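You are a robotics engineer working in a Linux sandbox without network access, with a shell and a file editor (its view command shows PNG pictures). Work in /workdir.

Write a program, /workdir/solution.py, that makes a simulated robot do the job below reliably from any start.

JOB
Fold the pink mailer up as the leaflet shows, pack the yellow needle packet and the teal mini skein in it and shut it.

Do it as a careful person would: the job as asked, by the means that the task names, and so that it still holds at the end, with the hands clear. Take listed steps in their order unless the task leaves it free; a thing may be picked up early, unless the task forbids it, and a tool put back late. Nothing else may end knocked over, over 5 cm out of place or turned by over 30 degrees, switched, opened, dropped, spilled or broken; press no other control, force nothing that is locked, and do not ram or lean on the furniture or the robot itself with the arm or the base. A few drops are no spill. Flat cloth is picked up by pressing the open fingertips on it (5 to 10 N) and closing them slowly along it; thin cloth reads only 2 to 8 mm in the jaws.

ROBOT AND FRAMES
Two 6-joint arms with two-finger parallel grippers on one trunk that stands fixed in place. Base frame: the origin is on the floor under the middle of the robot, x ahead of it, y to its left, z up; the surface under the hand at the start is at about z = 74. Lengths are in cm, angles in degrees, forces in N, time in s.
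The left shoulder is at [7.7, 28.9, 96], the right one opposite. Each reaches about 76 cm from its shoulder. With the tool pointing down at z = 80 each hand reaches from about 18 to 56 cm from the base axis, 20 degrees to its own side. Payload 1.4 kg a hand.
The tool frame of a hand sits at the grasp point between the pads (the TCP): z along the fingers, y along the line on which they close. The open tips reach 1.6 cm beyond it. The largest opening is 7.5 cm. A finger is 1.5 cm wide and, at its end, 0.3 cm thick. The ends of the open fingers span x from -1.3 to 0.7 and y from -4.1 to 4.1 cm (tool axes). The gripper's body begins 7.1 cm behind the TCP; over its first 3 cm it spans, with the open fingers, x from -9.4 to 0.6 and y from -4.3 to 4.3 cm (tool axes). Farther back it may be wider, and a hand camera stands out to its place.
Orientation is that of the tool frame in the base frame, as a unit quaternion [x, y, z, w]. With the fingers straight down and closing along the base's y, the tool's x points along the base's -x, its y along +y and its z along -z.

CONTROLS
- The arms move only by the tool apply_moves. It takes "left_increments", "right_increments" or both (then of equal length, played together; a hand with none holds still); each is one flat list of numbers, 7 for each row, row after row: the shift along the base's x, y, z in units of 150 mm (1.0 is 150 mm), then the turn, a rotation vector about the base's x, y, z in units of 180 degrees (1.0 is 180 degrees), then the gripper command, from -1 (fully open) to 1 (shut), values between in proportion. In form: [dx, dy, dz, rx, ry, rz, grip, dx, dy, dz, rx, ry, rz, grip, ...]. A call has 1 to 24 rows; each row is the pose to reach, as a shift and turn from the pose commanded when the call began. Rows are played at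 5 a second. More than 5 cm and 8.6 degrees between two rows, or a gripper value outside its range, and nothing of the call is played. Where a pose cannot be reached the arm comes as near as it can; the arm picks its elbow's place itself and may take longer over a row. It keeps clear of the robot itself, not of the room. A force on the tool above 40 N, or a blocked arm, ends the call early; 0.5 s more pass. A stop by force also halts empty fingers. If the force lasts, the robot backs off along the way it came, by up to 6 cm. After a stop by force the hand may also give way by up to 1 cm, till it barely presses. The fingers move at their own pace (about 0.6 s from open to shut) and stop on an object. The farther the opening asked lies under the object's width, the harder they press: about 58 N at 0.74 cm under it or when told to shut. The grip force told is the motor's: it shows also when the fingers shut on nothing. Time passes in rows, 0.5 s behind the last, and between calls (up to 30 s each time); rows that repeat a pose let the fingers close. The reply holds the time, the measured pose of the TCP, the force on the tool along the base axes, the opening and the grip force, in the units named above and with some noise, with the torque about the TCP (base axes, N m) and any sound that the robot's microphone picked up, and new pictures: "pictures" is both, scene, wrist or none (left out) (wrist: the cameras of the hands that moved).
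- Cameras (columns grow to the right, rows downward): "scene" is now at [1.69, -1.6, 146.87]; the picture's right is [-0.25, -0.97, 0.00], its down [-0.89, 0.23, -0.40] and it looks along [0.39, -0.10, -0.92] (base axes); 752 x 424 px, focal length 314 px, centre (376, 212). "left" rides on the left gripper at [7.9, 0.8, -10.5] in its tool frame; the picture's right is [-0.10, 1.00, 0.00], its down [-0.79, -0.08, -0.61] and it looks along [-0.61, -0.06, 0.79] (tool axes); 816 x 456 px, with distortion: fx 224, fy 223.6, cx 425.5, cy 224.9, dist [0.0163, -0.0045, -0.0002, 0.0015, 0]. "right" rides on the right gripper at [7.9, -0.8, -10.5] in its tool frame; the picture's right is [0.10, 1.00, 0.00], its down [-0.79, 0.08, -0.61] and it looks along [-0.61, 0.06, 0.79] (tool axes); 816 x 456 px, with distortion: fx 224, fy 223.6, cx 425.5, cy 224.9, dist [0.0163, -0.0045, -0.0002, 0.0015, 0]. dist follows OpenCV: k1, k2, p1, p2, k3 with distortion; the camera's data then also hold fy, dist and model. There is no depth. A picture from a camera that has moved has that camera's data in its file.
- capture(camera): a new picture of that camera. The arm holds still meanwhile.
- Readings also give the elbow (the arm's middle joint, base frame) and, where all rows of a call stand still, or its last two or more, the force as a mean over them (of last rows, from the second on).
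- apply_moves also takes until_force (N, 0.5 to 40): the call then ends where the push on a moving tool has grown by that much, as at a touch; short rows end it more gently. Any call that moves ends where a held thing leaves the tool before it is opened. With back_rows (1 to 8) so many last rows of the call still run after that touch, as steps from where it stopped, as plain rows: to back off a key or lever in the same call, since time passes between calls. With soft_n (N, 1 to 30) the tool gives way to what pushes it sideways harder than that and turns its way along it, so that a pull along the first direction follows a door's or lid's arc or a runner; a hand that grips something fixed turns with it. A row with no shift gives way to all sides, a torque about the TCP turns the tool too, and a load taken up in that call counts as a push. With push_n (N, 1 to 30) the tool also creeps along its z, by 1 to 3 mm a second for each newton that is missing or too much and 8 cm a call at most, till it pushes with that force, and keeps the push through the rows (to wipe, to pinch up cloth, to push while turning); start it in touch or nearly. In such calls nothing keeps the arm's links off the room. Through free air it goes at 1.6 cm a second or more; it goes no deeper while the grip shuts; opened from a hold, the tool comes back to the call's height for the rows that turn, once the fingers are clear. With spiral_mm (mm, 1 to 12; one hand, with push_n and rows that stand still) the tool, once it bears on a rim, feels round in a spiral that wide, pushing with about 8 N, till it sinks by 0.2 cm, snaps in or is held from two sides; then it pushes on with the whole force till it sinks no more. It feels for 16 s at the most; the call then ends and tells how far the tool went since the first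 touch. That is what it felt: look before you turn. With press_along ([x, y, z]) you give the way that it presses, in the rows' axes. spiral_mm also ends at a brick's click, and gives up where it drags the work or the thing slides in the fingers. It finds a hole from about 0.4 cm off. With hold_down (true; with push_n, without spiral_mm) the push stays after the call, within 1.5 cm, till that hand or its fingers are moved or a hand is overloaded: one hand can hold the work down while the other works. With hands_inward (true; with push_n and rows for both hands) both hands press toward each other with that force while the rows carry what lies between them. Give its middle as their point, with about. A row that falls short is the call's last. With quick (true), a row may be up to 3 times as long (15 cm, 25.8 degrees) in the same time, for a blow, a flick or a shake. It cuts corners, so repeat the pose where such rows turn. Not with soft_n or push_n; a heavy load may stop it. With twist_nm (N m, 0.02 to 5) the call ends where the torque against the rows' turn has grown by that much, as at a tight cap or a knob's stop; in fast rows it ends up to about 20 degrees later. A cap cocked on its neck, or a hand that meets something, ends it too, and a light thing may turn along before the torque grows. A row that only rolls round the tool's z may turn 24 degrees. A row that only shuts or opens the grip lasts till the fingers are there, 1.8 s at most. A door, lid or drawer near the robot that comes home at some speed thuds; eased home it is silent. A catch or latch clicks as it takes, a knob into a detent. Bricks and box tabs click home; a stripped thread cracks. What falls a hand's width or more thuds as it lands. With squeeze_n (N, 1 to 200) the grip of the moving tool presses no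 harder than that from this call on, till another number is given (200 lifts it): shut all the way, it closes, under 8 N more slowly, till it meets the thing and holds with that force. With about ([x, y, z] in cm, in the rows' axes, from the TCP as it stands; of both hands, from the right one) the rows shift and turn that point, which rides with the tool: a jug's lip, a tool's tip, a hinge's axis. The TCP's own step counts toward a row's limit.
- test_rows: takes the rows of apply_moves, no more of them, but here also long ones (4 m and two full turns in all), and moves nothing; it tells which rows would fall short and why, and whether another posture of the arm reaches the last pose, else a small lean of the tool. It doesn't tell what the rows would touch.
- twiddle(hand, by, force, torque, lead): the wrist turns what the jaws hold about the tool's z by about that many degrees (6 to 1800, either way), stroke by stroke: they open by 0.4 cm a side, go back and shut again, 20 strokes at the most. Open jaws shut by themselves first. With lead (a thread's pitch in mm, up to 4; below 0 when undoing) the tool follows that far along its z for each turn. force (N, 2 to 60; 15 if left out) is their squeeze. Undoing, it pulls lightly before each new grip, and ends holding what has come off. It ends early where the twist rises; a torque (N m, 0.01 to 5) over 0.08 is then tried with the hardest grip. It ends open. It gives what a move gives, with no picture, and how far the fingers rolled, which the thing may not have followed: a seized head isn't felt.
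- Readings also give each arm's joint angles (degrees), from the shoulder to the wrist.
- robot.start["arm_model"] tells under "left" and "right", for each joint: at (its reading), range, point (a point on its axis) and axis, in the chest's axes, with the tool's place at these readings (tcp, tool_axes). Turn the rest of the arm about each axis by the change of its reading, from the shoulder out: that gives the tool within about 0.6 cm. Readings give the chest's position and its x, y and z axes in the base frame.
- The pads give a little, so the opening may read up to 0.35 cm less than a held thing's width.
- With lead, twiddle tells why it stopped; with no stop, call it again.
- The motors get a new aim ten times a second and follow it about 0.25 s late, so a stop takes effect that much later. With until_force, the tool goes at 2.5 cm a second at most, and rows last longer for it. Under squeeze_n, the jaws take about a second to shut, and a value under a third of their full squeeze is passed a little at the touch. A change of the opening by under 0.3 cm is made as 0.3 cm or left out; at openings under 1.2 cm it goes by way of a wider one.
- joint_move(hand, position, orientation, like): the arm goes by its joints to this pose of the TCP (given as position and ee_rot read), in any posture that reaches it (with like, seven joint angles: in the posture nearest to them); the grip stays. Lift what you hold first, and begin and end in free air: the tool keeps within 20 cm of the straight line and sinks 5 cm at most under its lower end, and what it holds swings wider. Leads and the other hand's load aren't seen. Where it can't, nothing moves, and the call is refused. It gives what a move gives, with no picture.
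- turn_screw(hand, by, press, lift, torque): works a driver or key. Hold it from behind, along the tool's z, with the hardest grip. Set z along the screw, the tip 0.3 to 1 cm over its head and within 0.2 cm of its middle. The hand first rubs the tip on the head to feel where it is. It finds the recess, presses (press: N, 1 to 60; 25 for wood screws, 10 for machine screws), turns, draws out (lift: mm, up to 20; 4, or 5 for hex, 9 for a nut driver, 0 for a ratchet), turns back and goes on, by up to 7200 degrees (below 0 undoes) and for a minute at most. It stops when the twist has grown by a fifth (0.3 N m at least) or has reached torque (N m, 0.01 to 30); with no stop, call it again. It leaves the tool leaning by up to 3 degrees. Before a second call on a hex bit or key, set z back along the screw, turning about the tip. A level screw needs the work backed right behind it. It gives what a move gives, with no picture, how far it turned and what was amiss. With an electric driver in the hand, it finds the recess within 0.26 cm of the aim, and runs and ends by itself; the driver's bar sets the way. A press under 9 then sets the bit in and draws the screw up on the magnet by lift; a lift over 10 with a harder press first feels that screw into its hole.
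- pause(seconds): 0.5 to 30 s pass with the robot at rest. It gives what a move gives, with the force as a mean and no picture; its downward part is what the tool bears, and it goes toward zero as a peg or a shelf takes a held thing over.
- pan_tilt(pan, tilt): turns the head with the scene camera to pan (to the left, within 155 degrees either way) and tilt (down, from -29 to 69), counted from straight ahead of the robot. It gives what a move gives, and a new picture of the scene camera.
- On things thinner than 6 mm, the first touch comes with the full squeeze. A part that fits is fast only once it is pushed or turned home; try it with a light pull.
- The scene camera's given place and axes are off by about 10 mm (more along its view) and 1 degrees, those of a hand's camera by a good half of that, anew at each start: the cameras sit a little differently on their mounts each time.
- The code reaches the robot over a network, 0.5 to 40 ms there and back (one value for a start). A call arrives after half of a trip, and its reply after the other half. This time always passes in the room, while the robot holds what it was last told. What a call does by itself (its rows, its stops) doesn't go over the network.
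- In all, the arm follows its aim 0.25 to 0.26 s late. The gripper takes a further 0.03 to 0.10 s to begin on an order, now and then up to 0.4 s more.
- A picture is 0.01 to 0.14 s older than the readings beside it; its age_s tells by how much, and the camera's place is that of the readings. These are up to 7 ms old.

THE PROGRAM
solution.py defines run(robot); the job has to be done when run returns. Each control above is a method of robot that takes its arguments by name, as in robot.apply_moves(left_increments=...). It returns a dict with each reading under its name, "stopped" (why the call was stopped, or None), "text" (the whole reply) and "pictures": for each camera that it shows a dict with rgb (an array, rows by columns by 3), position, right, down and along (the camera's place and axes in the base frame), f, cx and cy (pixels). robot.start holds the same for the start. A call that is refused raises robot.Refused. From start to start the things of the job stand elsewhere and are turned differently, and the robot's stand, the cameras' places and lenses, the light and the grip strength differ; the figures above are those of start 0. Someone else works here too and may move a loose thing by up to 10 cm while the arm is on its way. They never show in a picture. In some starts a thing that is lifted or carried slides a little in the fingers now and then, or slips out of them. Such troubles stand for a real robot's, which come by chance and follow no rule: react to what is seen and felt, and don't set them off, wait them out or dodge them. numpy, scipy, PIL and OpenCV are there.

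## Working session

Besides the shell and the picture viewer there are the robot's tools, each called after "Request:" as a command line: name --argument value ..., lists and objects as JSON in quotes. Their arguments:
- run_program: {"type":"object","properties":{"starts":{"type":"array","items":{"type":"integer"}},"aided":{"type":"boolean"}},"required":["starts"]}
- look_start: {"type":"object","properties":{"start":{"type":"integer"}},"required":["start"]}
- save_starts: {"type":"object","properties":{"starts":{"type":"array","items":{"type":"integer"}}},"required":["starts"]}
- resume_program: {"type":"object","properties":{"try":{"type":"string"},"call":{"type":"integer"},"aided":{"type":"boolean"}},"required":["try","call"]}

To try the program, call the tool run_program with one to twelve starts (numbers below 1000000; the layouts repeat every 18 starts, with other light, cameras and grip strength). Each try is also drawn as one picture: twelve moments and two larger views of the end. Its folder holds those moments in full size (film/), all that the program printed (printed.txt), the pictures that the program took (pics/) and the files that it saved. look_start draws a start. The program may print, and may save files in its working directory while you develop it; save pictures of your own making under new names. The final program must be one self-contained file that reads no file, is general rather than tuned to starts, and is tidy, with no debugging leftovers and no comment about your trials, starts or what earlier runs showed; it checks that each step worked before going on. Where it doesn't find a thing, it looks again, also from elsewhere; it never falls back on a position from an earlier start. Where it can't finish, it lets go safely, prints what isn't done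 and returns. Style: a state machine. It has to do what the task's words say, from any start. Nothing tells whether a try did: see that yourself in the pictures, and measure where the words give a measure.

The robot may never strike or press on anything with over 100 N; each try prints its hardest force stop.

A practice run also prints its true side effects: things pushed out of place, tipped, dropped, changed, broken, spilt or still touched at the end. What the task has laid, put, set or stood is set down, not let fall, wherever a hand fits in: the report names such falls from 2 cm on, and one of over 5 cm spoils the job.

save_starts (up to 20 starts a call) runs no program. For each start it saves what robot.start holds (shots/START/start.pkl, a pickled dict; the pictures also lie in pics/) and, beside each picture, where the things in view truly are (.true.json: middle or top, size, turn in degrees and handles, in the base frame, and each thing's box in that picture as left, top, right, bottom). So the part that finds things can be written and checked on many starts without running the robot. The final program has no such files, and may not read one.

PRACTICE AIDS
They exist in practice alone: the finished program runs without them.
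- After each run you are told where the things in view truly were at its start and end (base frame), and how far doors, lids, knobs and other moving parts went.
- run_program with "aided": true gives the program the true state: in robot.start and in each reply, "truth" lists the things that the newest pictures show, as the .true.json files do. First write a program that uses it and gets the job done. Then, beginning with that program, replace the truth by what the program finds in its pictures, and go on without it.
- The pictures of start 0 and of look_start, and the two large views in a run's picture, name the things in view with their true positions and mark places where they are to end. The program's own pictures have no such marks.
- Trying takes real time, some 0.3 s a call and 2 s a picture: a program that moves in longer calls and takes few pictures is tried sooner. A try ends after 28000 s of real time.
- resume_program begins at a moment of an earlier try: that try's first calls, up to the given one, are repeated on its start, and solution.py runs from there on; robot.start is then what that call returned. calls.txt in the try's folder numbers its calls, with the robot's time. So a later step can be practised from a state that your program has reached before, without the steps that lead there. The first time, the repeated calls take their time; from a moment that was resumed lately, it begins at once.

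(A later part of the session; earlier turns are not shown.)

```bash
cd /workdir && ls && wc -l *.py
```

```text
V.pkl
__pycache__
crop.py
d.sh
dev.py
dev2.py
dry.py
e10.py
e11.py
e12.py
e13.py
e14.py
e15.py
e16.py
e17.py
e18.py
e19.py
e20.py
e21.py
e22.py
e23.py
e24.py
e25.py
e26.py
e27.py
e28.py
e29.py
e30.py
e31.py
e32.py
e33.py
e34.py
e5.py
e6.py
e7.py
e8.py
e9.py
film.pkl
fit1.pkl
geo.py
hand.py
lib1.py
lib2.py
lib3.py
mk.py
mont.py
old
opt.py
p1.py
pics
pr.sh
runs
shots
show.py
solution.py
start0
t1.py
t10.py
t2.py
t3.py
t4.py
t5.py
t6.py
t7.py
t8.py
t9.py
tab.py
top.py
v
x.sh
     8 crop.py
    11 dev.py
    66 dev2.py
    33 dry.py
    34 e10.py
    20 e11.py
    22 e12.py
    19 e13.py
    14 e14.py
    15 e15.py
    24 e16.py
    14 e17.py
    12 e18.py
    14 e19.py
     3 e20.py
    19 e21.py
     8 e22.py
     4 e23.py
     8 e24.py
     4 e25.py
     9 e26.py
     3 e27.py
    13 e28.py
     7 e29.py
     4 e30.py
     5 e31.py
     8 e32.py
     5 e33.py
     4 e34.py
    19 e5.py
    18 e6.py
    19 e7.py
    22 e8.py
    26 e9.py
   117 geo.py
    20 hand.py
   176 lib1.py
   230 lib2.py
   165 lib3.py
     8 mk.py
    10 mont.py
    36 opt.py
   272 p1.py
    10 show.py
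   919 solution.py
     9 t1.py
     6 t10.py
    32 t2.py
    22 t3.py
    15 t4.py
     6 t5.py
     9 t6.py
    11 t7.py
    11 t8.py
     9 t9.py
    20 tab.py
    13 top.py
  2640 total
```

```bash
cd /workdir && cat p1.py
```

```text
A=np.array
def pinch_lift(g,h,crease,away,length,R0,finger,angles,squeeze=14,press=24,behind=.9,wait=12):
    crease,away=A([*crease,0.]),A([*away,0.]); anchor=crease-behind*away+[0,0,.2]; axis=np.cross(away,[0,0,1])
    def P(th,w=None,f=0,z=0):
        d=A([behind+length*np.cos(np.radians(th)),length*np.sin(np.radians(th))-CARD]); span=np.linalg.norm(d)-.15 if w is None else w
        return g.on(h,anchor+[0,0,z],spin(axis*np.degrees(np.arctan2(d[1],d[0])))@R0,w or 3,(0,0,-f),fingertip(finger,span))
    g.move(**{h:P(0,7.5,z=3)}); g.lg('over')
    g.move(step=.5,**{h:[P(0,7.5),P(0,7.5,8)]})
    g.move(squeeze=squeeze,**{h:P(0,f=press)}); g.lg('pinched')
    g.move(step=.4,**{h:[P(th,f=press) for th in angles]}); g.call('pause',seconds=wait); g.lg(f'th{angles[-1]} w{g.reading[h+"_grip_width"]:.2f}')
    p=g.arms[h].aim; g.move(squeeze=200,**{h:p.moved(width=7.5)}); g.move(**{h:p.moved((0,0,4),7.5)}); g.lg('open')
def hold(g,h,u,v,R,w=7.5,f=22):
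    g.move(**{h:g.on(h,(u,v,3),R,w)}); g.move(step=.7,**{h:[g.on(h,(u,v,.15),R,w),g.on(h,(u,v,.1),R,w,(0,0,-f))]})
LOW=fingertip(-1,7.5)
def back_arc(g,h,a,u,r=13,f=2.3,off=0):
    c,s=np.cos(np.radians(a)),np.sin(np.radians(a)); return g.on(h,(u,5.9+r*c+off*s,r*s-off*c),attitude(0,66,a/2),7.5,(0,-f*s,f*c),LOW)
def ear_pose(h,g,end,phi,hand=None,w=0,out=0,f=0,gam=30,u=12.2,r=3.5,yaw=-90):
    R=attitude(yaw,gam,end*((phi if hand is None else hand)-90)); c,s=np.cos(np.radians(phi)),np.sin(np.radians(phi))
    return g.on(h,A([u,end*(5.9+r*c),.15+r*s])-out*R[:,2],R,w,(0,0,-f))
def front_arc(g,h,a,R,u=4,r=4.9,off=.35,f=5):
    c,s=np.cos(np.radians(a)),np.sin(np.radians(a)); return g.on(h,(u,-5.9-r*c-off*s,.15+r*s-off*c),attitude(90,np.interp(a,(50,120),(12,30)),np.interp(a,(10,50),(35,40))),0,(0,f*max(s,.8*(a<90)),f*c))
def overfold_back(g,top=158):
    h='right'; R=attitude(75,15,22); RP=attitude(70,18,-3)
    g.move(left=[g.on('left',(0,-1,.3),R,0),g.on('left',(2,-2,8),R,0),g.on('left',(24,0,14),attitude(20,20),7.5)],right=g.on(h,(24,12,12),attitude(0,45,10),5))
    g.move(right=ear_pose(h,g,1,45,68,5,8)); g.look('right','left')
    g.move(step=1,right=ear_pose(h,g,1,45,68,5))
    g.move(right=ear_pose(h,g,1,55,68,0)); g.move(right=ear_pose(h,g,1,72)); g.belief.x[36]=44.5; g.move(step=1,right=ear_pose(h,g,1,85)); g.lg('dragged',ang=dict(back=85,RW=14))
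    g.move(step=1,right=[ear_pose(h,g,1,a,f=2) for a in (100,120,135,143)]); g.lg('over',ang=dict(back=142))
    g.call('pause',seconds=15)
    g.move(step=1,right=[ear_pose(h,g,1,a) for a in (120,100,82)]); g.lg('back',ang=dict(back=82))
    g.move(right=[ear_pose(h,g,1,82,w=4),ear_pose(h,g,1,82,w=4,out=8)])
def front_lift(g):
    h='right'
    g.move(right=[g.on(h,(20,0,14),attitude(0,20),7.5),g.on(h,(10,-8,10),attitude(60,20),7.5)],left=park(g,'left',7.5)); g.call('pause',seconds=.5); g.view('scene'); g.look('right','left'); g.lg('look',ang=dict(back=90,RW=14))
    g.save()
    pinch_lift(g,h,(6,-5.9),(0,-1),6.26,attitude(90,25,6),-1,(6,12,18,23,28),squeeze=19,press=25,behind=.75)
    g.look('right')
def front_wall(g,top=140):
    h='right'; U=6; HP=(-3,2)
    def arc(a,f,back=0):
        ahead=np.interp(a,(10,50),(38,45)); psi=np.radians(max(a,90-ahead)); d=np.interp(a,(50,100),(.7,1.1)); w=np.interp(a,(60,130),(2.2,1.3)); inward=np.interp(a,(20,110),(8,38)); a=np.radians(a)
        n=A([0,np.sin(psi),np.cos(psi)]); p=A([U,-5.9-6.26*np.cos(a)+d*np.cos(psi),.15+6.26*np.sin(a)-d*np.sin(psi)])-.3*n+[0,-back,0]
        p[2]=max(p[2],.55)
        return g.on(h,p,attitude(90,inward,ahead),w,f*n,fingertip(1,w))
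    def holder(fv,f=10): return g.on('left',(*HP,.2),RH,0,(0,-fv,-f))
    T=fingertip(1,2.2)
    g.move(right=arc(9,0,1).moved((0,0,3),2.2)); g.lg('ready',tr=T,ang=dict(front=10,back=79,RW=14))
    hold_base(g,'left',*HP)
    g.move(step=.7,right=arc(9,0,1)); g.lg('before',tr=T)
    g.move(step=.5,right=arc(9,3),left=holder(1)); g.lg('under',tr=T)
    for a in (20,40,60,80,100,125,top):
        g.move(step=.8,right=[arc(x,5.5) for x in (a-7,a)],left=holder(2)); g.lg(f'a{a}',tr=T,ang=dict(front=a))
    g.call('pause',seconds=15);  g.lg('15s',tr=T)
    g.move(step=1,right=[arc(x,0) for x in (140,120,100,80,60)],left=holder(0)); g.lg('back',tr=T,ang=dict(front=90))
    g.move(right=[g.arms['right'].aim.moved((-1,0,3)),park(g,'right')]); leave_base(g,'left',*HP); g.view('scene'); g.look('right','left'); g.save()
RH=attitude(90,35,2)
def park(g,h,w=0): return g.on(h,(19,-5,14),attitude(10,20,10),w)
def hold_base(g,h,u=2,v=0,f=10,R=RH):
    g.move(**{h:[g.on(h,(u+5,-1,11),R,0),g.on(h,(u,-1,4),R,0),g.on(h,(u,v,2),R,0)]}); g.move(step=.7,**{h:[g.on(h,(u,v,.3),R,0),g.on(h,(u,v,.2),R,0,(0,0,-f))]})
def leave_base(g,h,u=2,v=0,R=RH):
    g.move(step=1.5,**{h:[g.on(h,(u,v,.6),R,0),g.on(h,(u,v,2),R,0),g.on(h,(u,-1,4),R,0)]}); g.move(**{h:[g.on(h,(u+5,-1,11),R,0),park(g,h)]})
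def ear_arc(g,h,end,e,f=0,r=4.3,z=2.6,off=.5):
    c,s=np.cos(np.radians(e)),np.sin(np.radians(e))
    ahead=np.interp(e,(0,140),(0,25) if end>0 else (22,-8))
    return g.on(h,(9+r*c+off*s,end*(5.9+.15*z-r*s+off*c),z),attitude(-75,np.interp(e,(0,60),(40,30)) if end>0 else 30,ahead),0,(-f*s,-f*c*end,0))
def ears(g,h,top=140,wait=10):
    S=h[0].upper(); F=g.belief.frame()[1]; out=F[:,0]*-SIGN[h]
    for end,n in ((1,S+'BE'),(-1,S+'FE')):
        p=ear_arc(g,h,end,-26 if end>0 else -16)
        if end>0: g.move(**{h:[p.moved(8*out-4*F[:,1]+[0,0,7]),p.moved(5*out+[0,0,1])]}); g.lg('beside'); g.move(step=1.5,**{h:p})
        else: g.move(**{h:p.moved([0,0,6])}); g.lg('above'); g.move(step=1.5,**{h:p})
        g.lg('behind')
        for a in (45,90,top):
            g.move(step=.8,**{h:[ear_arc(g,h,end,x,2) for x in (a-30,a-15,a)]}); g.lg(f'e{a}',ang={n:a})
        g.call('pause',seconds=wait)
        g.move(step=1.2,**{h:[ear_arc(g,h,end,x) for x in (120,100,80,55)]}); g.lg('back',ang={n:80})
        g.move(**{h:ear_arc(g,h,end,55).moved(2*out+[0,0,6])}); g.lg('up')
def chain_pt(al,be,ga,r):
    p=A([9.33,CARD/2]); t=0
    for a,l in ((al,6.3),(be,.7),(ga,r)): t+=np.radians(a); p=p+l*A([np.cos(t),np.sin(t)])
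    return p,t
def att2(lean,ahead): return turn(1,lean)@attitude(0,0,ahead)
def roll_pose(g,h,al,bg,lean,w,ahead,f=0,r=4.8,v=-.5):
    p,t=chain_pt(al,bg/2,bg/2,r); n=A([-np.sin(t),np.cos(t)]); p=p-.35*n
    return g.on(h,(p[0],v,p[1]),att2(lean,ahead),w,(f*n[0],0,f*n[1]),fingertip(1,w))
def scoop_pose(g,h,al,bg,back=0,f=0,d=.9,floor=.65):
    p,t=chain_pt(al,bg/2,bg/2,6.07); psi=max(t,np.radians(51)); n=A([-np.sin(psi),np.cos(psi)]); p=p-d*A([np.cos(psi),np.sin(psi)])-.45*n+[back,0]
    return g.on(h,(p[0],-.5,max(p[1],floor)),att2(52,0),0,(f*n[0],0,f*n[1]))
def feel_table(g,h,pose,tip=TIP):
    g.move(step=.6,**{h:[pose,pose.moved(force=(0,0,-4))]}); P=g.pose(h); z=(P.p+P.R@tip)[2]-TABLE; print('   table at',round(z,2),g.reading[h+'_force']); return z
def side_wall(g,h):
    S=h[0].upper(); o=OTHER[h]; an=lambda a,b:{S+'O':a,S+'T':b/2,S+'I':b/2}; T=lambda w:{'t'+h[0]:fingertip(1,w)}
    pinch_lift(g,h,(16.33,-2),(1,0),6.07,attitude(0,0,28),1,(6,12,18,24,30,36),behind=.5,press=22,squeeze=14)
    g.move(**{h:scoop_pose(g,h,0,12,1.2).moved((0,0,4),0)}); g.look(h); g.save()
    z=feel_table(g,h,scoop_pose(g,h,0,12,1.2,floor=.8))+.2
    g.move(step=.6,**{h:scoop_pose(g,h,0,8,1,floor=z)}); g.lg('before',ang=an(0,14))
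    g.move(step=.5,**{h:scoop_pose(g,h,0,10,0,1,floor=z)}); g.lg('under')
    g.move(step=.6,**{h:[scoop_pose(g,h,5,22,0,1.5),scoop_pose(g,h,15,26,0,1.5)]}); g.lg('a15',ang=an(15,26))
    g.move(step=1,**{h:[scoop_pose(g,h,25,28,0,1.5,1.1),roll_pose(g,h,40,28,50,0,10,1.5)]}); g.lg('a40',ang=an(40,28))
    for al,bg,lean,w,ah in ((55,28,48,3.5,20),(70,28,46,7.5,25),(90,30,45,7.5,28),(90,50,42,7.5,30),(90,70,38,7.5,30),(90,90,33,7.3,30),(90,110,20,6,30),(90,130,8,4.8,30),(90,150,0,3.4,30)):
        g.move(step=.8,**{h:roll_pose(g,h,al,bg,lean,w,ah,2)}); g.lg(f'r{al}/{bg}',ang=an(al,bg),**T(w))
    g.save()
    P=lambda w:g.on(h,(9.65,-.5,1.6),attitude(0,0,30),w,(0,0,0),fingertip(-1,max(w,1)))
    g.move(step=.5,squeeze=20,**{h:P(2)}); g.lg('w2',ang=an(90,168))
    g.move(step=.5,squeeze=30,**{h:P(0)}); g.call('pause',seconds=2); g.lg(f'w{g.reading[h+"_grip_width"]}',ang=an(90,180))
    g.move(step=.5,squeeze=200,**{h:P(1).moved(width=4)}); g.lg('open'); g.move(**{h:P(1).moved((0,0,7),4)}); g.look(h); g.lg('up'); g.save()
def ear_grip(g,h,phi,ear,w,out=0,f=0,r=3.8,s=3.2):
    T=turn(0,phi-90); R=T@turn(2,90-ear)@attitude(0,0,42); e=np.radians(ear)
    return g.on(h,A([0,5.9,.15])+T@[9+r*np.cos(e),-r*np.sin(e),s]-out*R[:,2],R,w,(0,0,-f))
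def upright(g,h):
    phi,ear=g.belief.angle('back'),g.belief.angle(h+' back ear')
    g.move(**{h:ear_grip(g,h,phi,ear,3.5,7)}); g.lg('above ear'); g.move(step=1.2,**{h:ear_grip(g,h,phi,ear,3.5)}); g.lg('at ear')
    g.move(squeeze=200,**{h:ear_grip(g,h,phi,ear,0)})
    g.move(step=.5,**{h:[ear_grip(g,h,(phi+90)/2,ear,0,f=2),ear_grip(g,h,90,ear,0,f=5)]}); g.lg('upright',ang=dict(back=90))
def nudge_front(g,h):
    R=attitude(80,15,30); g.move(**{h:[g.on(h,(8,-10,9),R,0),g.on(h,(2,-9.5,4.5),R,0)]}); g.lg('before nudge')
    g.move(step=.7,**{h:g.on(h,(3,-6.3,4.5),R,0)}); g.lg('nudged',ang=dict(front=90)); g.move(step=1.5,**{h:[g.on(h,(2,-9,4.5),R,0),g.on(h,(10,-10,9),R,0),park(g,h,7.5)]}); g.lg('left')
def ear_grip2(g,h,end,phi,ear,w,out=0,f=0,r=3.4,s=3.2):
    T=turn(0,end*(phi-90)); R=T@turn(2,end*(90-ear))@attitude(0,0,42 if end>0 else 20); e=np.radians(ear)
    return g.on(h,A([0,end*5.9,.15])+T@[9+r*np.cos(e),-end*r*np.sin(e),s]-out*R[:,2],R,w,(0,0,-f))
def square_up(g,back='left'):
    B=g.belief; S={back:(1,B.angle('back'),B.angle(back+' back ear')),OTHER[back]:(-1,B.angle('front'),B.angle(OTHER[back]+' front ear'))}
    P=lambda w,out=0,f=0,t=0,k=0:{h:ear_grip2(g,h,e,phi+t*(90-phi),ear+k*(90-ear),w,out,f) for h,(e,phi,ear) in S.items()}
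    g.move(**P(3.5,7)); g.lg('above ear'); g.move(step=1.2,**P(3.5)); g.lg('at ear')
    g.move(squeeze=200,**P(0)); g.move(step=.5,**P(0,0,5,1,1)); g.lg('upright',ang=dict(back=90,front=90))
    g.move(**P(3,0,0,1,1)); g.move(**P(3,7,0,1,1)); g.lg('released')
def roll2(g,h,al,be,ga,r,lean,w,ahead,f=0,v=-.5):
    p,t=chain_pt(al,be,ga,r); n=A([-np.sin(t),np.cos(t)]); p=p-.35*n
    return g.on(h,(p[0],v,p[1]),att2(lean,ahead),w,(f*n[0],0,f*n[1]),fingertip(1,w))
def side2(g,h):
    S=h[0].upper(); an=lambda a,b,c:{S+'O':a,S+'T':b,S+'I':c}; T=lambda w:{'t'+h[0]:fingertip(1,w)}
    z=feel_table(g,h,scoop_pose(g,h,0,12,1.2,floor=.8))+.2
    g.move(step=.6,**{h:scoop_pose(g,h,0,8,1,floor=z)})
    g.move(step=.5,**{h:scoop_pose(g,h,0,10,0,1,floor=z)})
    g.move(step=.6,**{h:[scoop_pose(g,h,5,22,0,1.5),scoop_pose(g,h,15,26,0,1.5)]})
    g.move(step=1,**{h:[scoop_pose(g,h,25,28,0,1.5,1.1),roll_pose(g,h,40,28,50,0,10,1.5)]}); g.lg('a40',ang=an(40,8,20))
    for al,be,ga,r,lean,w,ah,f in ((55,8,20,4.2,48,3.5,20,2),(70,8,20,3.4,46,7.5,25,2),(90,10,20,2.4,45,7.5,28,3),(90,30,22,2,42,7.5,30,6),(90,55,25,1.8,36,7,30,7),(90,80,28,1.8,28,6,30,8),(90,102,32,1.8,18,5,30,8),(90,100,45,3,8,4.4,30,5),(90,95,62,4,0,3.4,30,4)):
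        g.move(step=.6,**{h:roll2(g,h,al,be,ga,r,lean,w,ah,f)})
        if be==102: g.call('pause',seconds=8)
        g.lg(f'r{al}/{be}/{ga}',ang=an(al,be,ga),**T(w))
    g.save()
    P=lambda w,z=2.2,f=0:g.on(h,(9.65,-.5,z),attitude(0,0,30),w,(0,0,-f),fingertip(-1,max(w,1)))
    g.move(step=.5,squeeze=20,**{h:P(2)}); g.lg('w2',ang=an(90,85,83))
    g.move(step=.5,squeeze=20,**{h:P(0)}); g.call('pause',seconds=2); g.lg(f'w{g.reading[h+"_grip_width"]}',ang=an(90,90,90))
    g.move(step=.5,squeeze=200,**{h:P(1).moved(width=4)}); g.lg('open'); g.move(**{h:P(1).moved((0,0,7),4)}); g.look(h); g.lg('up'); g.save()
PALM=A([.4,0,-7.0])
def seat(g,h):
    S=h[0].upper(); an={S+'O':90,S+'T':75,S+'I':100}; R=attitude(0,0,48)
    P=lambda w,u,z,f=0:g.on(h,(u,-3.3,z),R,w,(0,0,-f),PALM)
    g.move(step=1,squeeze=200,**{h:P(2.6,8.3,7.9)}); g.lg('tilted',ang=an)
    g.move(step=.5,**{h:[P(1.9,8.65,7.4),P(1.9,8.65,6.8,4),P(1.9,8.65,6.7,14)]}); g.lg('pressed')
    g.move(step=3,**{h:P(0,9,6.7,14)}); g.lg('shut')
    g.move(step=3,**{h:P(1.4,9,6.5,16)}); g.lg('1.4'); g.move(step=3,**{h:P(3,9,6.5,16)}); g.lg('3')
    g.move(step=1,**{h:P(3,9,7.6)}); g.move(**{h:[P(3,9,14),park(g,h)]}); g.lg('up')
def side3(g,h):
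    S=h[0].upper(); an=lambda a,b:{S+'O':a,S+'T':b/2,S+'I':b/2}; T=lambda w:{'t'+h[0]:fingertip(1,w)}
    pinch_lift(g,h,(16.33,-2),(1,0),6.07,attitude(0,0,28),1,(6,12,18,24,30,36),behind=.5,press=22,squeeze=14)
    g.move(**{h:scoop_pose(g,h,0,12,1.2).moved((0,0,4),0)}); g.look(h)
    hold_base(g,OTHER[h],3,0); g.save()
    z=feel_table(g,h,scoop_pose(g,h,0,12,1.2,floor=.8))+.2
    g.move(step=.6,**{h:scoop_pose(g,h,0,8,1,floor=z)})
    g.move(step=.5,**{h:scoop_pose(g,h,0,10,0,1,floor=z)})
    g.move(step=.6,**{h:[scoop_pose(g,h,5,22,0,1.5),scoop_pose(g,h,15,26,0,1.5)]})
    g.move(step=1,**{h:[scoop_pose(g,h,25,28,0,1.5,1.1),roll_pose(g,h,40,28,50,0,10,1.5)]}); g.lg('a40',ang=an(40,28))
    for al,be,ga,r,lean,w,ah,v in ((55,8,20,4.6,48,3.5,20,-.5),(70,8,20,4.3,46,7.5,25,-.5),(90,10,22,3.8,45,7.5,28,-.5),(90,22,32,3.4,42,7.5,30,-.5),(90,40,38,3.2,36,7.5,30,-.5),(90,58,44,3.2,26,6.4,30,-.5),(90,70,56,3.4,12,5,32,0),(90,75,76,3.8,0,3.4,38,1.2)):
        g.move(step=.8,**{h:roll2(g,h,al,be,ga,r,lean,w,ah,2.5,v)}); g.lg(f'r{al}/{be}/{ga}',ang={S+'O':al,S+'T':be,S+'I':ga},**T(w))
    g.save(); seat(g,h); leave_base(g,OTHER[h],3,0)
def shift_item(g,h,name,to,yaw,squeeze=12):
    t=g.truth[name]; s=SIGN[h]; R=lambda a:turn(2,a)@DOWN
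    a=(t['yaw']+90+25*s)%180-90-25*s; P=lambda xy,a,z,w:Pose(A([*xy,TABLE+z])-R(a)@TIP,R(a),w); c=t['centre'][:2]
    g.move(**{h:P(c,a,9,6.5)}); g.move(step=1.5,**{h:P(c,a,.9,6.5)}); g.move(squeeze=squeeze,**{h:P(c,a,.9,0)}); print('   grip',g.reading[h+'_grip_width'],g.reading[h+'_gripper_force'])
    g.move(step=2,**{h:[P(c,a,5,0),P(to,yaw,5,0)]}); g.move(step=1,**{h:P(to,yaw,1,0)}); g.move(squeeze=200,**{h:P(to,yaw,1,6.5)}); g.move(**{h:P(to,yaw,10,6.5)})
HINGE=A([0,5.9,6.455])
def flap_grip(g,h,lam,phi,w,out=0,f=0,inw=55):
    T=turn(0,lam+phi); R=T@attitude(90,inw,0)
    return g.on(h,HINGE+turn(0,lam)@[0,0,11.43]+T@[5,0,1.6]-out*R[:,2],R,w,(0,0,-f))
def bend_flap(g,h,top=115,back=-35):
    lam=g.belief.angle('back')+g.belief.angle('lid')-90
    g.move(**{h:[g.on(h,(19,2,20),attitude(60,35,0),3.5),flap_grip(g,h,lam,0,3.5,6)]}); g.lg('beside flap')
    g.move(step=1.5,**{h:flap_grip(g,h,lam,0,3.5)}); g.move(squeeze=200,**{h:flap_grip(g,h,lam,0,0)}); g.lg('flap gripped')
    for a in (40,80,top):
        g.move(step=1.5,**{h:[flap_grip(g,h,back*x/top,x,0) for x in (a-30,a-15,a)]}); g.lg(f'f{a}',ang=dict(flap=a,lid=back))
    g.call('pause',seconds=3)
    g.move(step=1.5,**{h:[flap_grip(g,h,l,x,0) for l,x in ((-15,90),(-5,75),(0,62))]}); g.lg('back',ang=dict(flap=62,lid=0))
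    g.move(**{h:flap_grip(g,h,0,60,3)}); g.move(**{h:flap_grip(g,h,0,60,3,8)}); g.lg('released')
def wing_pose(g,h,om,f=0,out=0,r=4.1,s=4.3,inw=72,w=None):
    c,sn=np.cos(np.radians(om)),np.sin(np.radians(om)); off=.3
    p=A([8.2+r*c+off*sn,-r*sn+off*c,s]); T=turn(0,g.lam); R=T@attitude(90,inw,0)
    w=w or (5.5 if om<100 else -p[1]+np.interp(om,(100,125),(.8,0))); p=HINGE+T@p
    return g.on(h,p-out*R[:,2],R,w,(-f*sn,-f*max(c,0),0),fingertip(-1,w))
def bend_wing(g,h,top=160,wait=10):
    n=h[0].upper()+'W'; g.lam=g.truth['lid']['now']-1
    g.move(**{h:[g.on(h,(21,6,14),attitude(90,55,0),5.5),wing_pose(g,h,-22,out=5)]}); g.lg('beside wing')
    g.move(step=1.5,**{h:wing_pose(g,h,-22)}); g.lg('behind wing')
    for a in (25,55,85,115,140,top):
        g.move(step=.8,**{h:[wing_pose(g,h,x,3) for x in (a-20,a-10,a)]}); g.lg(f'w{a} {g.reading[h+"_grip_width"]}',ang={n:a})
    g.call('pause',seconds=wait); g.lg('held')
    g.move(step=1.5,**{h:[wing_pose(g,h,x) for x in (140,120,100,80)]}); g.lg('back',ang={n:90})
    g.move(**{h:wing_pose(g,h,80,out=8)}); g.lg('out')
def move_tray(g,h,x,y,yaw):
    R=attitude(90,15,10); P=lambda w,z=3.2:g.on(h,(3.5,-5.9-.18*(z-4),z),R,w)
    g.move(**{h:P(4,10)}); g.move(step=1.5,**{h:P(4)}); g.move(squeeze=200,**{h:P(0)}); g.lg('tray gripped')
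    g.belief.place(x,y,yaw,.5,1); g.move(step=1.5,**{h:P(0)}); g.move(**{h:P(4)}); g.move(**{h:P(4,10)}); g.lg('tray moved')
def tray_pose(g,h,w,z=3.2,f=(0,0,0)): return g.on(h,(2.6,-5.9,z),attitude(90,INW,0),w,f)
def grip_tray(g,h):
    g.move(**{h:tray_pose(g,h,4,10)}); g.move(step=1.5,**{h:tray_pose(g,h,4)}); g.move(squeeze=200,**{h:tray_pose(g,h,0)}); g.lg('tray gripped')
def release_tray(g,h):
    g.move(**{h:tray_pose(g,h,0)}); g.move(**{h:tray_pose(g,h,4)}); g.move(**{h:[tray_pose(g,h,4,10),park(g,h,7.5)]})
INW=42
def pack(g,h,name,u=2.6,squeeze=12):
    t=g.truth[name]; s=SIGN[h]; R=lambda a:turn(2,a)@turn(1,-32)@DOWN; wd=t['size'][1]+2.2
    a=(t['yaw']+90)%180-90; P=lambda z,w:Pose(A([*t['centre'][:2],TABLE+z])-R(a)@TIP,R(a),w); Q=lambda uu,v,z,w:g.on(h,(uu,v,z),attitude(0,0,32),w)
    g.move(**{h:P(8,6.5)}); g.move(step=1.5,**{h:P(.8,6.5)}); g.move(squeeze=squeeze,**{h:P(.8,0)}); print('   grip',g.reading[h+'_grip_width'],g.reading[h+'_gripper_force'])
    ok=g.move(step=2,**{h:[P(2.5,0),Q(19,-5,2.5,0),Q(17,-5,8.5,0)]}); g.lg('carried')
    if not ok: g.move(**{h:park(g,h,6.5)}); g.view('scene'); return pack(g,h,name,u,squeeze)
    g.move(step=2,**{h:[Q(u,-4,8.5,0),Q(u,.3,8.3,0)]}); g.lg('over'); g.move(step=1,**{h:Q(u,.4,1.15,0)}); g.lg('down')
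    g.move(squeeze=200,**{h:Q(u,.4,1.15,wd)}); g.lg('opened'); g.move(**{h:[Q(u,-1,6,wd),Q(u,-4,10,wd),park(g,h)]})
def lid_points(lam,phi,d=4.4,e=4.4):
    L,F=turn(0,lam),turn(0,lam+phi); C=HINGE+L@[0,0,11.43]
    return C+F@[0,CARD/2,d], C+L@[0,CARD/2,-e]
def shut_lid(g,h,top=116):
    lam0,phi0=g.truth['lid']['now']+g.truth['back wall']['now']-90,g.truth['tuck flap']['now']; INL=25
    pf,pl=lid_points(20,top); w=np.linalg.norm(pl-pf); pitch=lambda lam:lam-(180-top)/2
    FT=TIP+[0,w/2,0]
    def push(lam,phi,f,up=0): return g.on(h,lid_points(lam,phi)[0]+[0,0,up],attitude(90,INL,np.interp(lam,(-12,20),(8,pitch(20)))),w,turn(0,lam)@[0,0,-f],FT)
    def fork(lam,f=3.5): return g.on(h,lid_points(lam,top)[0],attitude(90,INL,pitch(lam)),w,turn(0,pitch(lam)/2)@[0,0,-f],FT)
    def press(lam,ahead,ww,f): return g.on(h,lid_points(lam,top)[1],attitude(90,INL,ahead),ww,(0,0,-f),TIP+[0,-ww/2,0])
    g.move(**{h:[g.on(h,(14,2,23),attitude(70,30,0),w),push(lam0,phi0,0,2)]}); g.lg('above flap',tr=FT,ang=dict(lid=lam0,flap=phi0))
    g.move(step=.7,**{h:push(lam0,phi0,1)}); g.lg('touch',tr=FT)
    for k in (.2,.4,.6,.8,1):
        lam,phi=lam0+(20-lam0)*k**.8,phi0+(top-phi0)*k
        g.move(step=.6,**{h:push(lam,phi,5)}); g.lg(f'p{lam:.0f}/{phi:.0f}',tr=FT,ang=dict(lid=lam,flap=phi))
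    for lam in (30,40,50,58,63,68):
        g.move(step=.6,**{h:fork(lam)}); g.lg(f'k{lam}',tr=FT,ang=dict(lid=lam,flap=top))
    g.save()
    g.move(step=.6,**{h:[press(68,20,w+.5,3),press(70,8,7.5,4)]}); g.lg('let go',ang=dict(lid=70,flap=100))
    for lam in (78,86,92):
        g.move(step=.6,**{h:press(lam,5,7.5,6)}); g.lg(f'd{lam}',ang=dict(lid=lam,flap=90))
    g.call('pause',seconds=15); g.lg('held')
    g.move(step=1,**{h:press(90,5,7.5,0).moved((0,0,5))}); g.lg('up'); g.move(**{h:park(g,h)}); g.call('pause',seconds=20); g.lg('later')
def wall_press(g,h,z=0,f=0): return g.on(h,(8.8,-2.3,6.6+z),attitude(0,33,18),0,(0,0,-f))
def lean_lid(g,h,top=48):
    o=OTHER[h]; lam0=g.truth['lid']['now']+g.truth['back wall']['now']-90
    def P(lam,f=0,up=0): T=turn(0,lam); return g.on(h,HINGE+T@[-6.3,np.interp(lam,(-10,40),(1.4,.5)),9.9]+[0,0,up],attitude(90,45,np.interp(lam,(-20,30),(12,0))),0,T@[0,-f,0])
    g.move(**{o:wall_press(g,o,3),h:[g.on(h,(16,8,18),attitude(90,45,0),0)]}); g.move(step=.6,**{o:[wall_press(g,o,.1),wall_press(g,o,0,14)]}); g.lg('wall held')
    g.move(**{h:[P(lam0-7).moved((0,-14,0)),P(lam0-7)]}); g.lg('behind lid')
    for a in (10,30,top):
        g.move(step=.8,**{h:[P(x,2.5) for x in (a-10,a)]}); g.lg(f'l{a}',ang=dict(lid=a))
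    g.call('pause',seconds=5)
    g.move(step=1.5,**{h:[P(x) for x in (35,20,5)]}); g.lg('back',ang=dict(lid=22)); g.move(**{h:P(5,up=5).moved((0,-8,0))})
    g.move(step=1,**{o:wall_press(g,o,1)}); g.move(**{o:park(g,o)})
def fork_lid(g,h,top=119):
    lam0,phi0=(g.truth['lid']['now']+g.truth['back wall']['now']-90,g.truth['tuck flap']['now']) if type(g.robot).__name__!='Fake' else (22,62); INL=25
    def push(lam,phi,f,up=0):
        k=np.interp(phi,(62,90),(7.5,6.4)); return g.on(h,lid_points(lam,phi)[0]+[0,0,up],attitude(90,INL,-3),k,(0,0,-f),TIP+[0,k/2,0])
    def fork(lam,phi,f=3):
        pf,pl=lid_points(lam,phi); w=np.linalg.norm(pl-pf); return g.on(h,pf,attitude(90,INL,lam-(180-phi)/2),w,(0,0,-f),TIP+[0,w/2,0])
    def press(lam,ahead,ww,f): return g.on(h,lid_points(lam,top)[1],attitude(90,INL,ahead),ww,(0,0,-f),TIP+[0,-ww/2,0])
    FT=lambda:TIP+[0,g.arms[h].aim.width/2,0]
    g.move(**{h:push(lam0,phi0,0,2.5)}); g.look(h); g.lg('above flap',tr=FT(),ang=dict(lid=lam0,flap=phi0)); g.save()
    g.move(step=.7,**{h:push(lam0,phi0,0)}); g.lg('touch',tr=FT())
    for k in (.33,.66,1):
        lam,phi=lam0+(42-lam0)*k,phi0+(90-phi0)*k
        g.move(step=.6,**{h:push(lam,phi,3*k)}); g.lg(f'p{lam:.0f}/{phi:.0f}',tr=FT(),ang=dict(lid=lam,flap=phi))
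    for lam,phi in ((44,100),(46,110),(48,top),(56,top),(63,top),(70,top)):
        g.move(step=.6,**{h:fork(lam,phi)}); g.lg(f'k{lam}/{phi}',tr=FT(),ang=dict(lid=lam,flap=phi))
    g.save(); w=g.arms[h].aim.width
    g.move(step=.6,**{h:[press(70,22,w+.5,3),press(72,8,7.5,4)]}); g.lg('let go',ang=dict(lid=72,flap=100))
    for lam in (78,86,92):
        g.move(step=.6,**{h:press(lam,5,7.5,6)}); g.lg(f'd{lam}',ang=dict(lid=lam,flap=90))
    g.call('pause',seconds=15); g.lg('held')
    g.move(step=1,**{h:press(90,5,7.5,0).moved((0,0,5))}); g.lg('up'); g.move(**{h:park(g,h)}); g.call('pause',seconds=20); g.lg('later')
```

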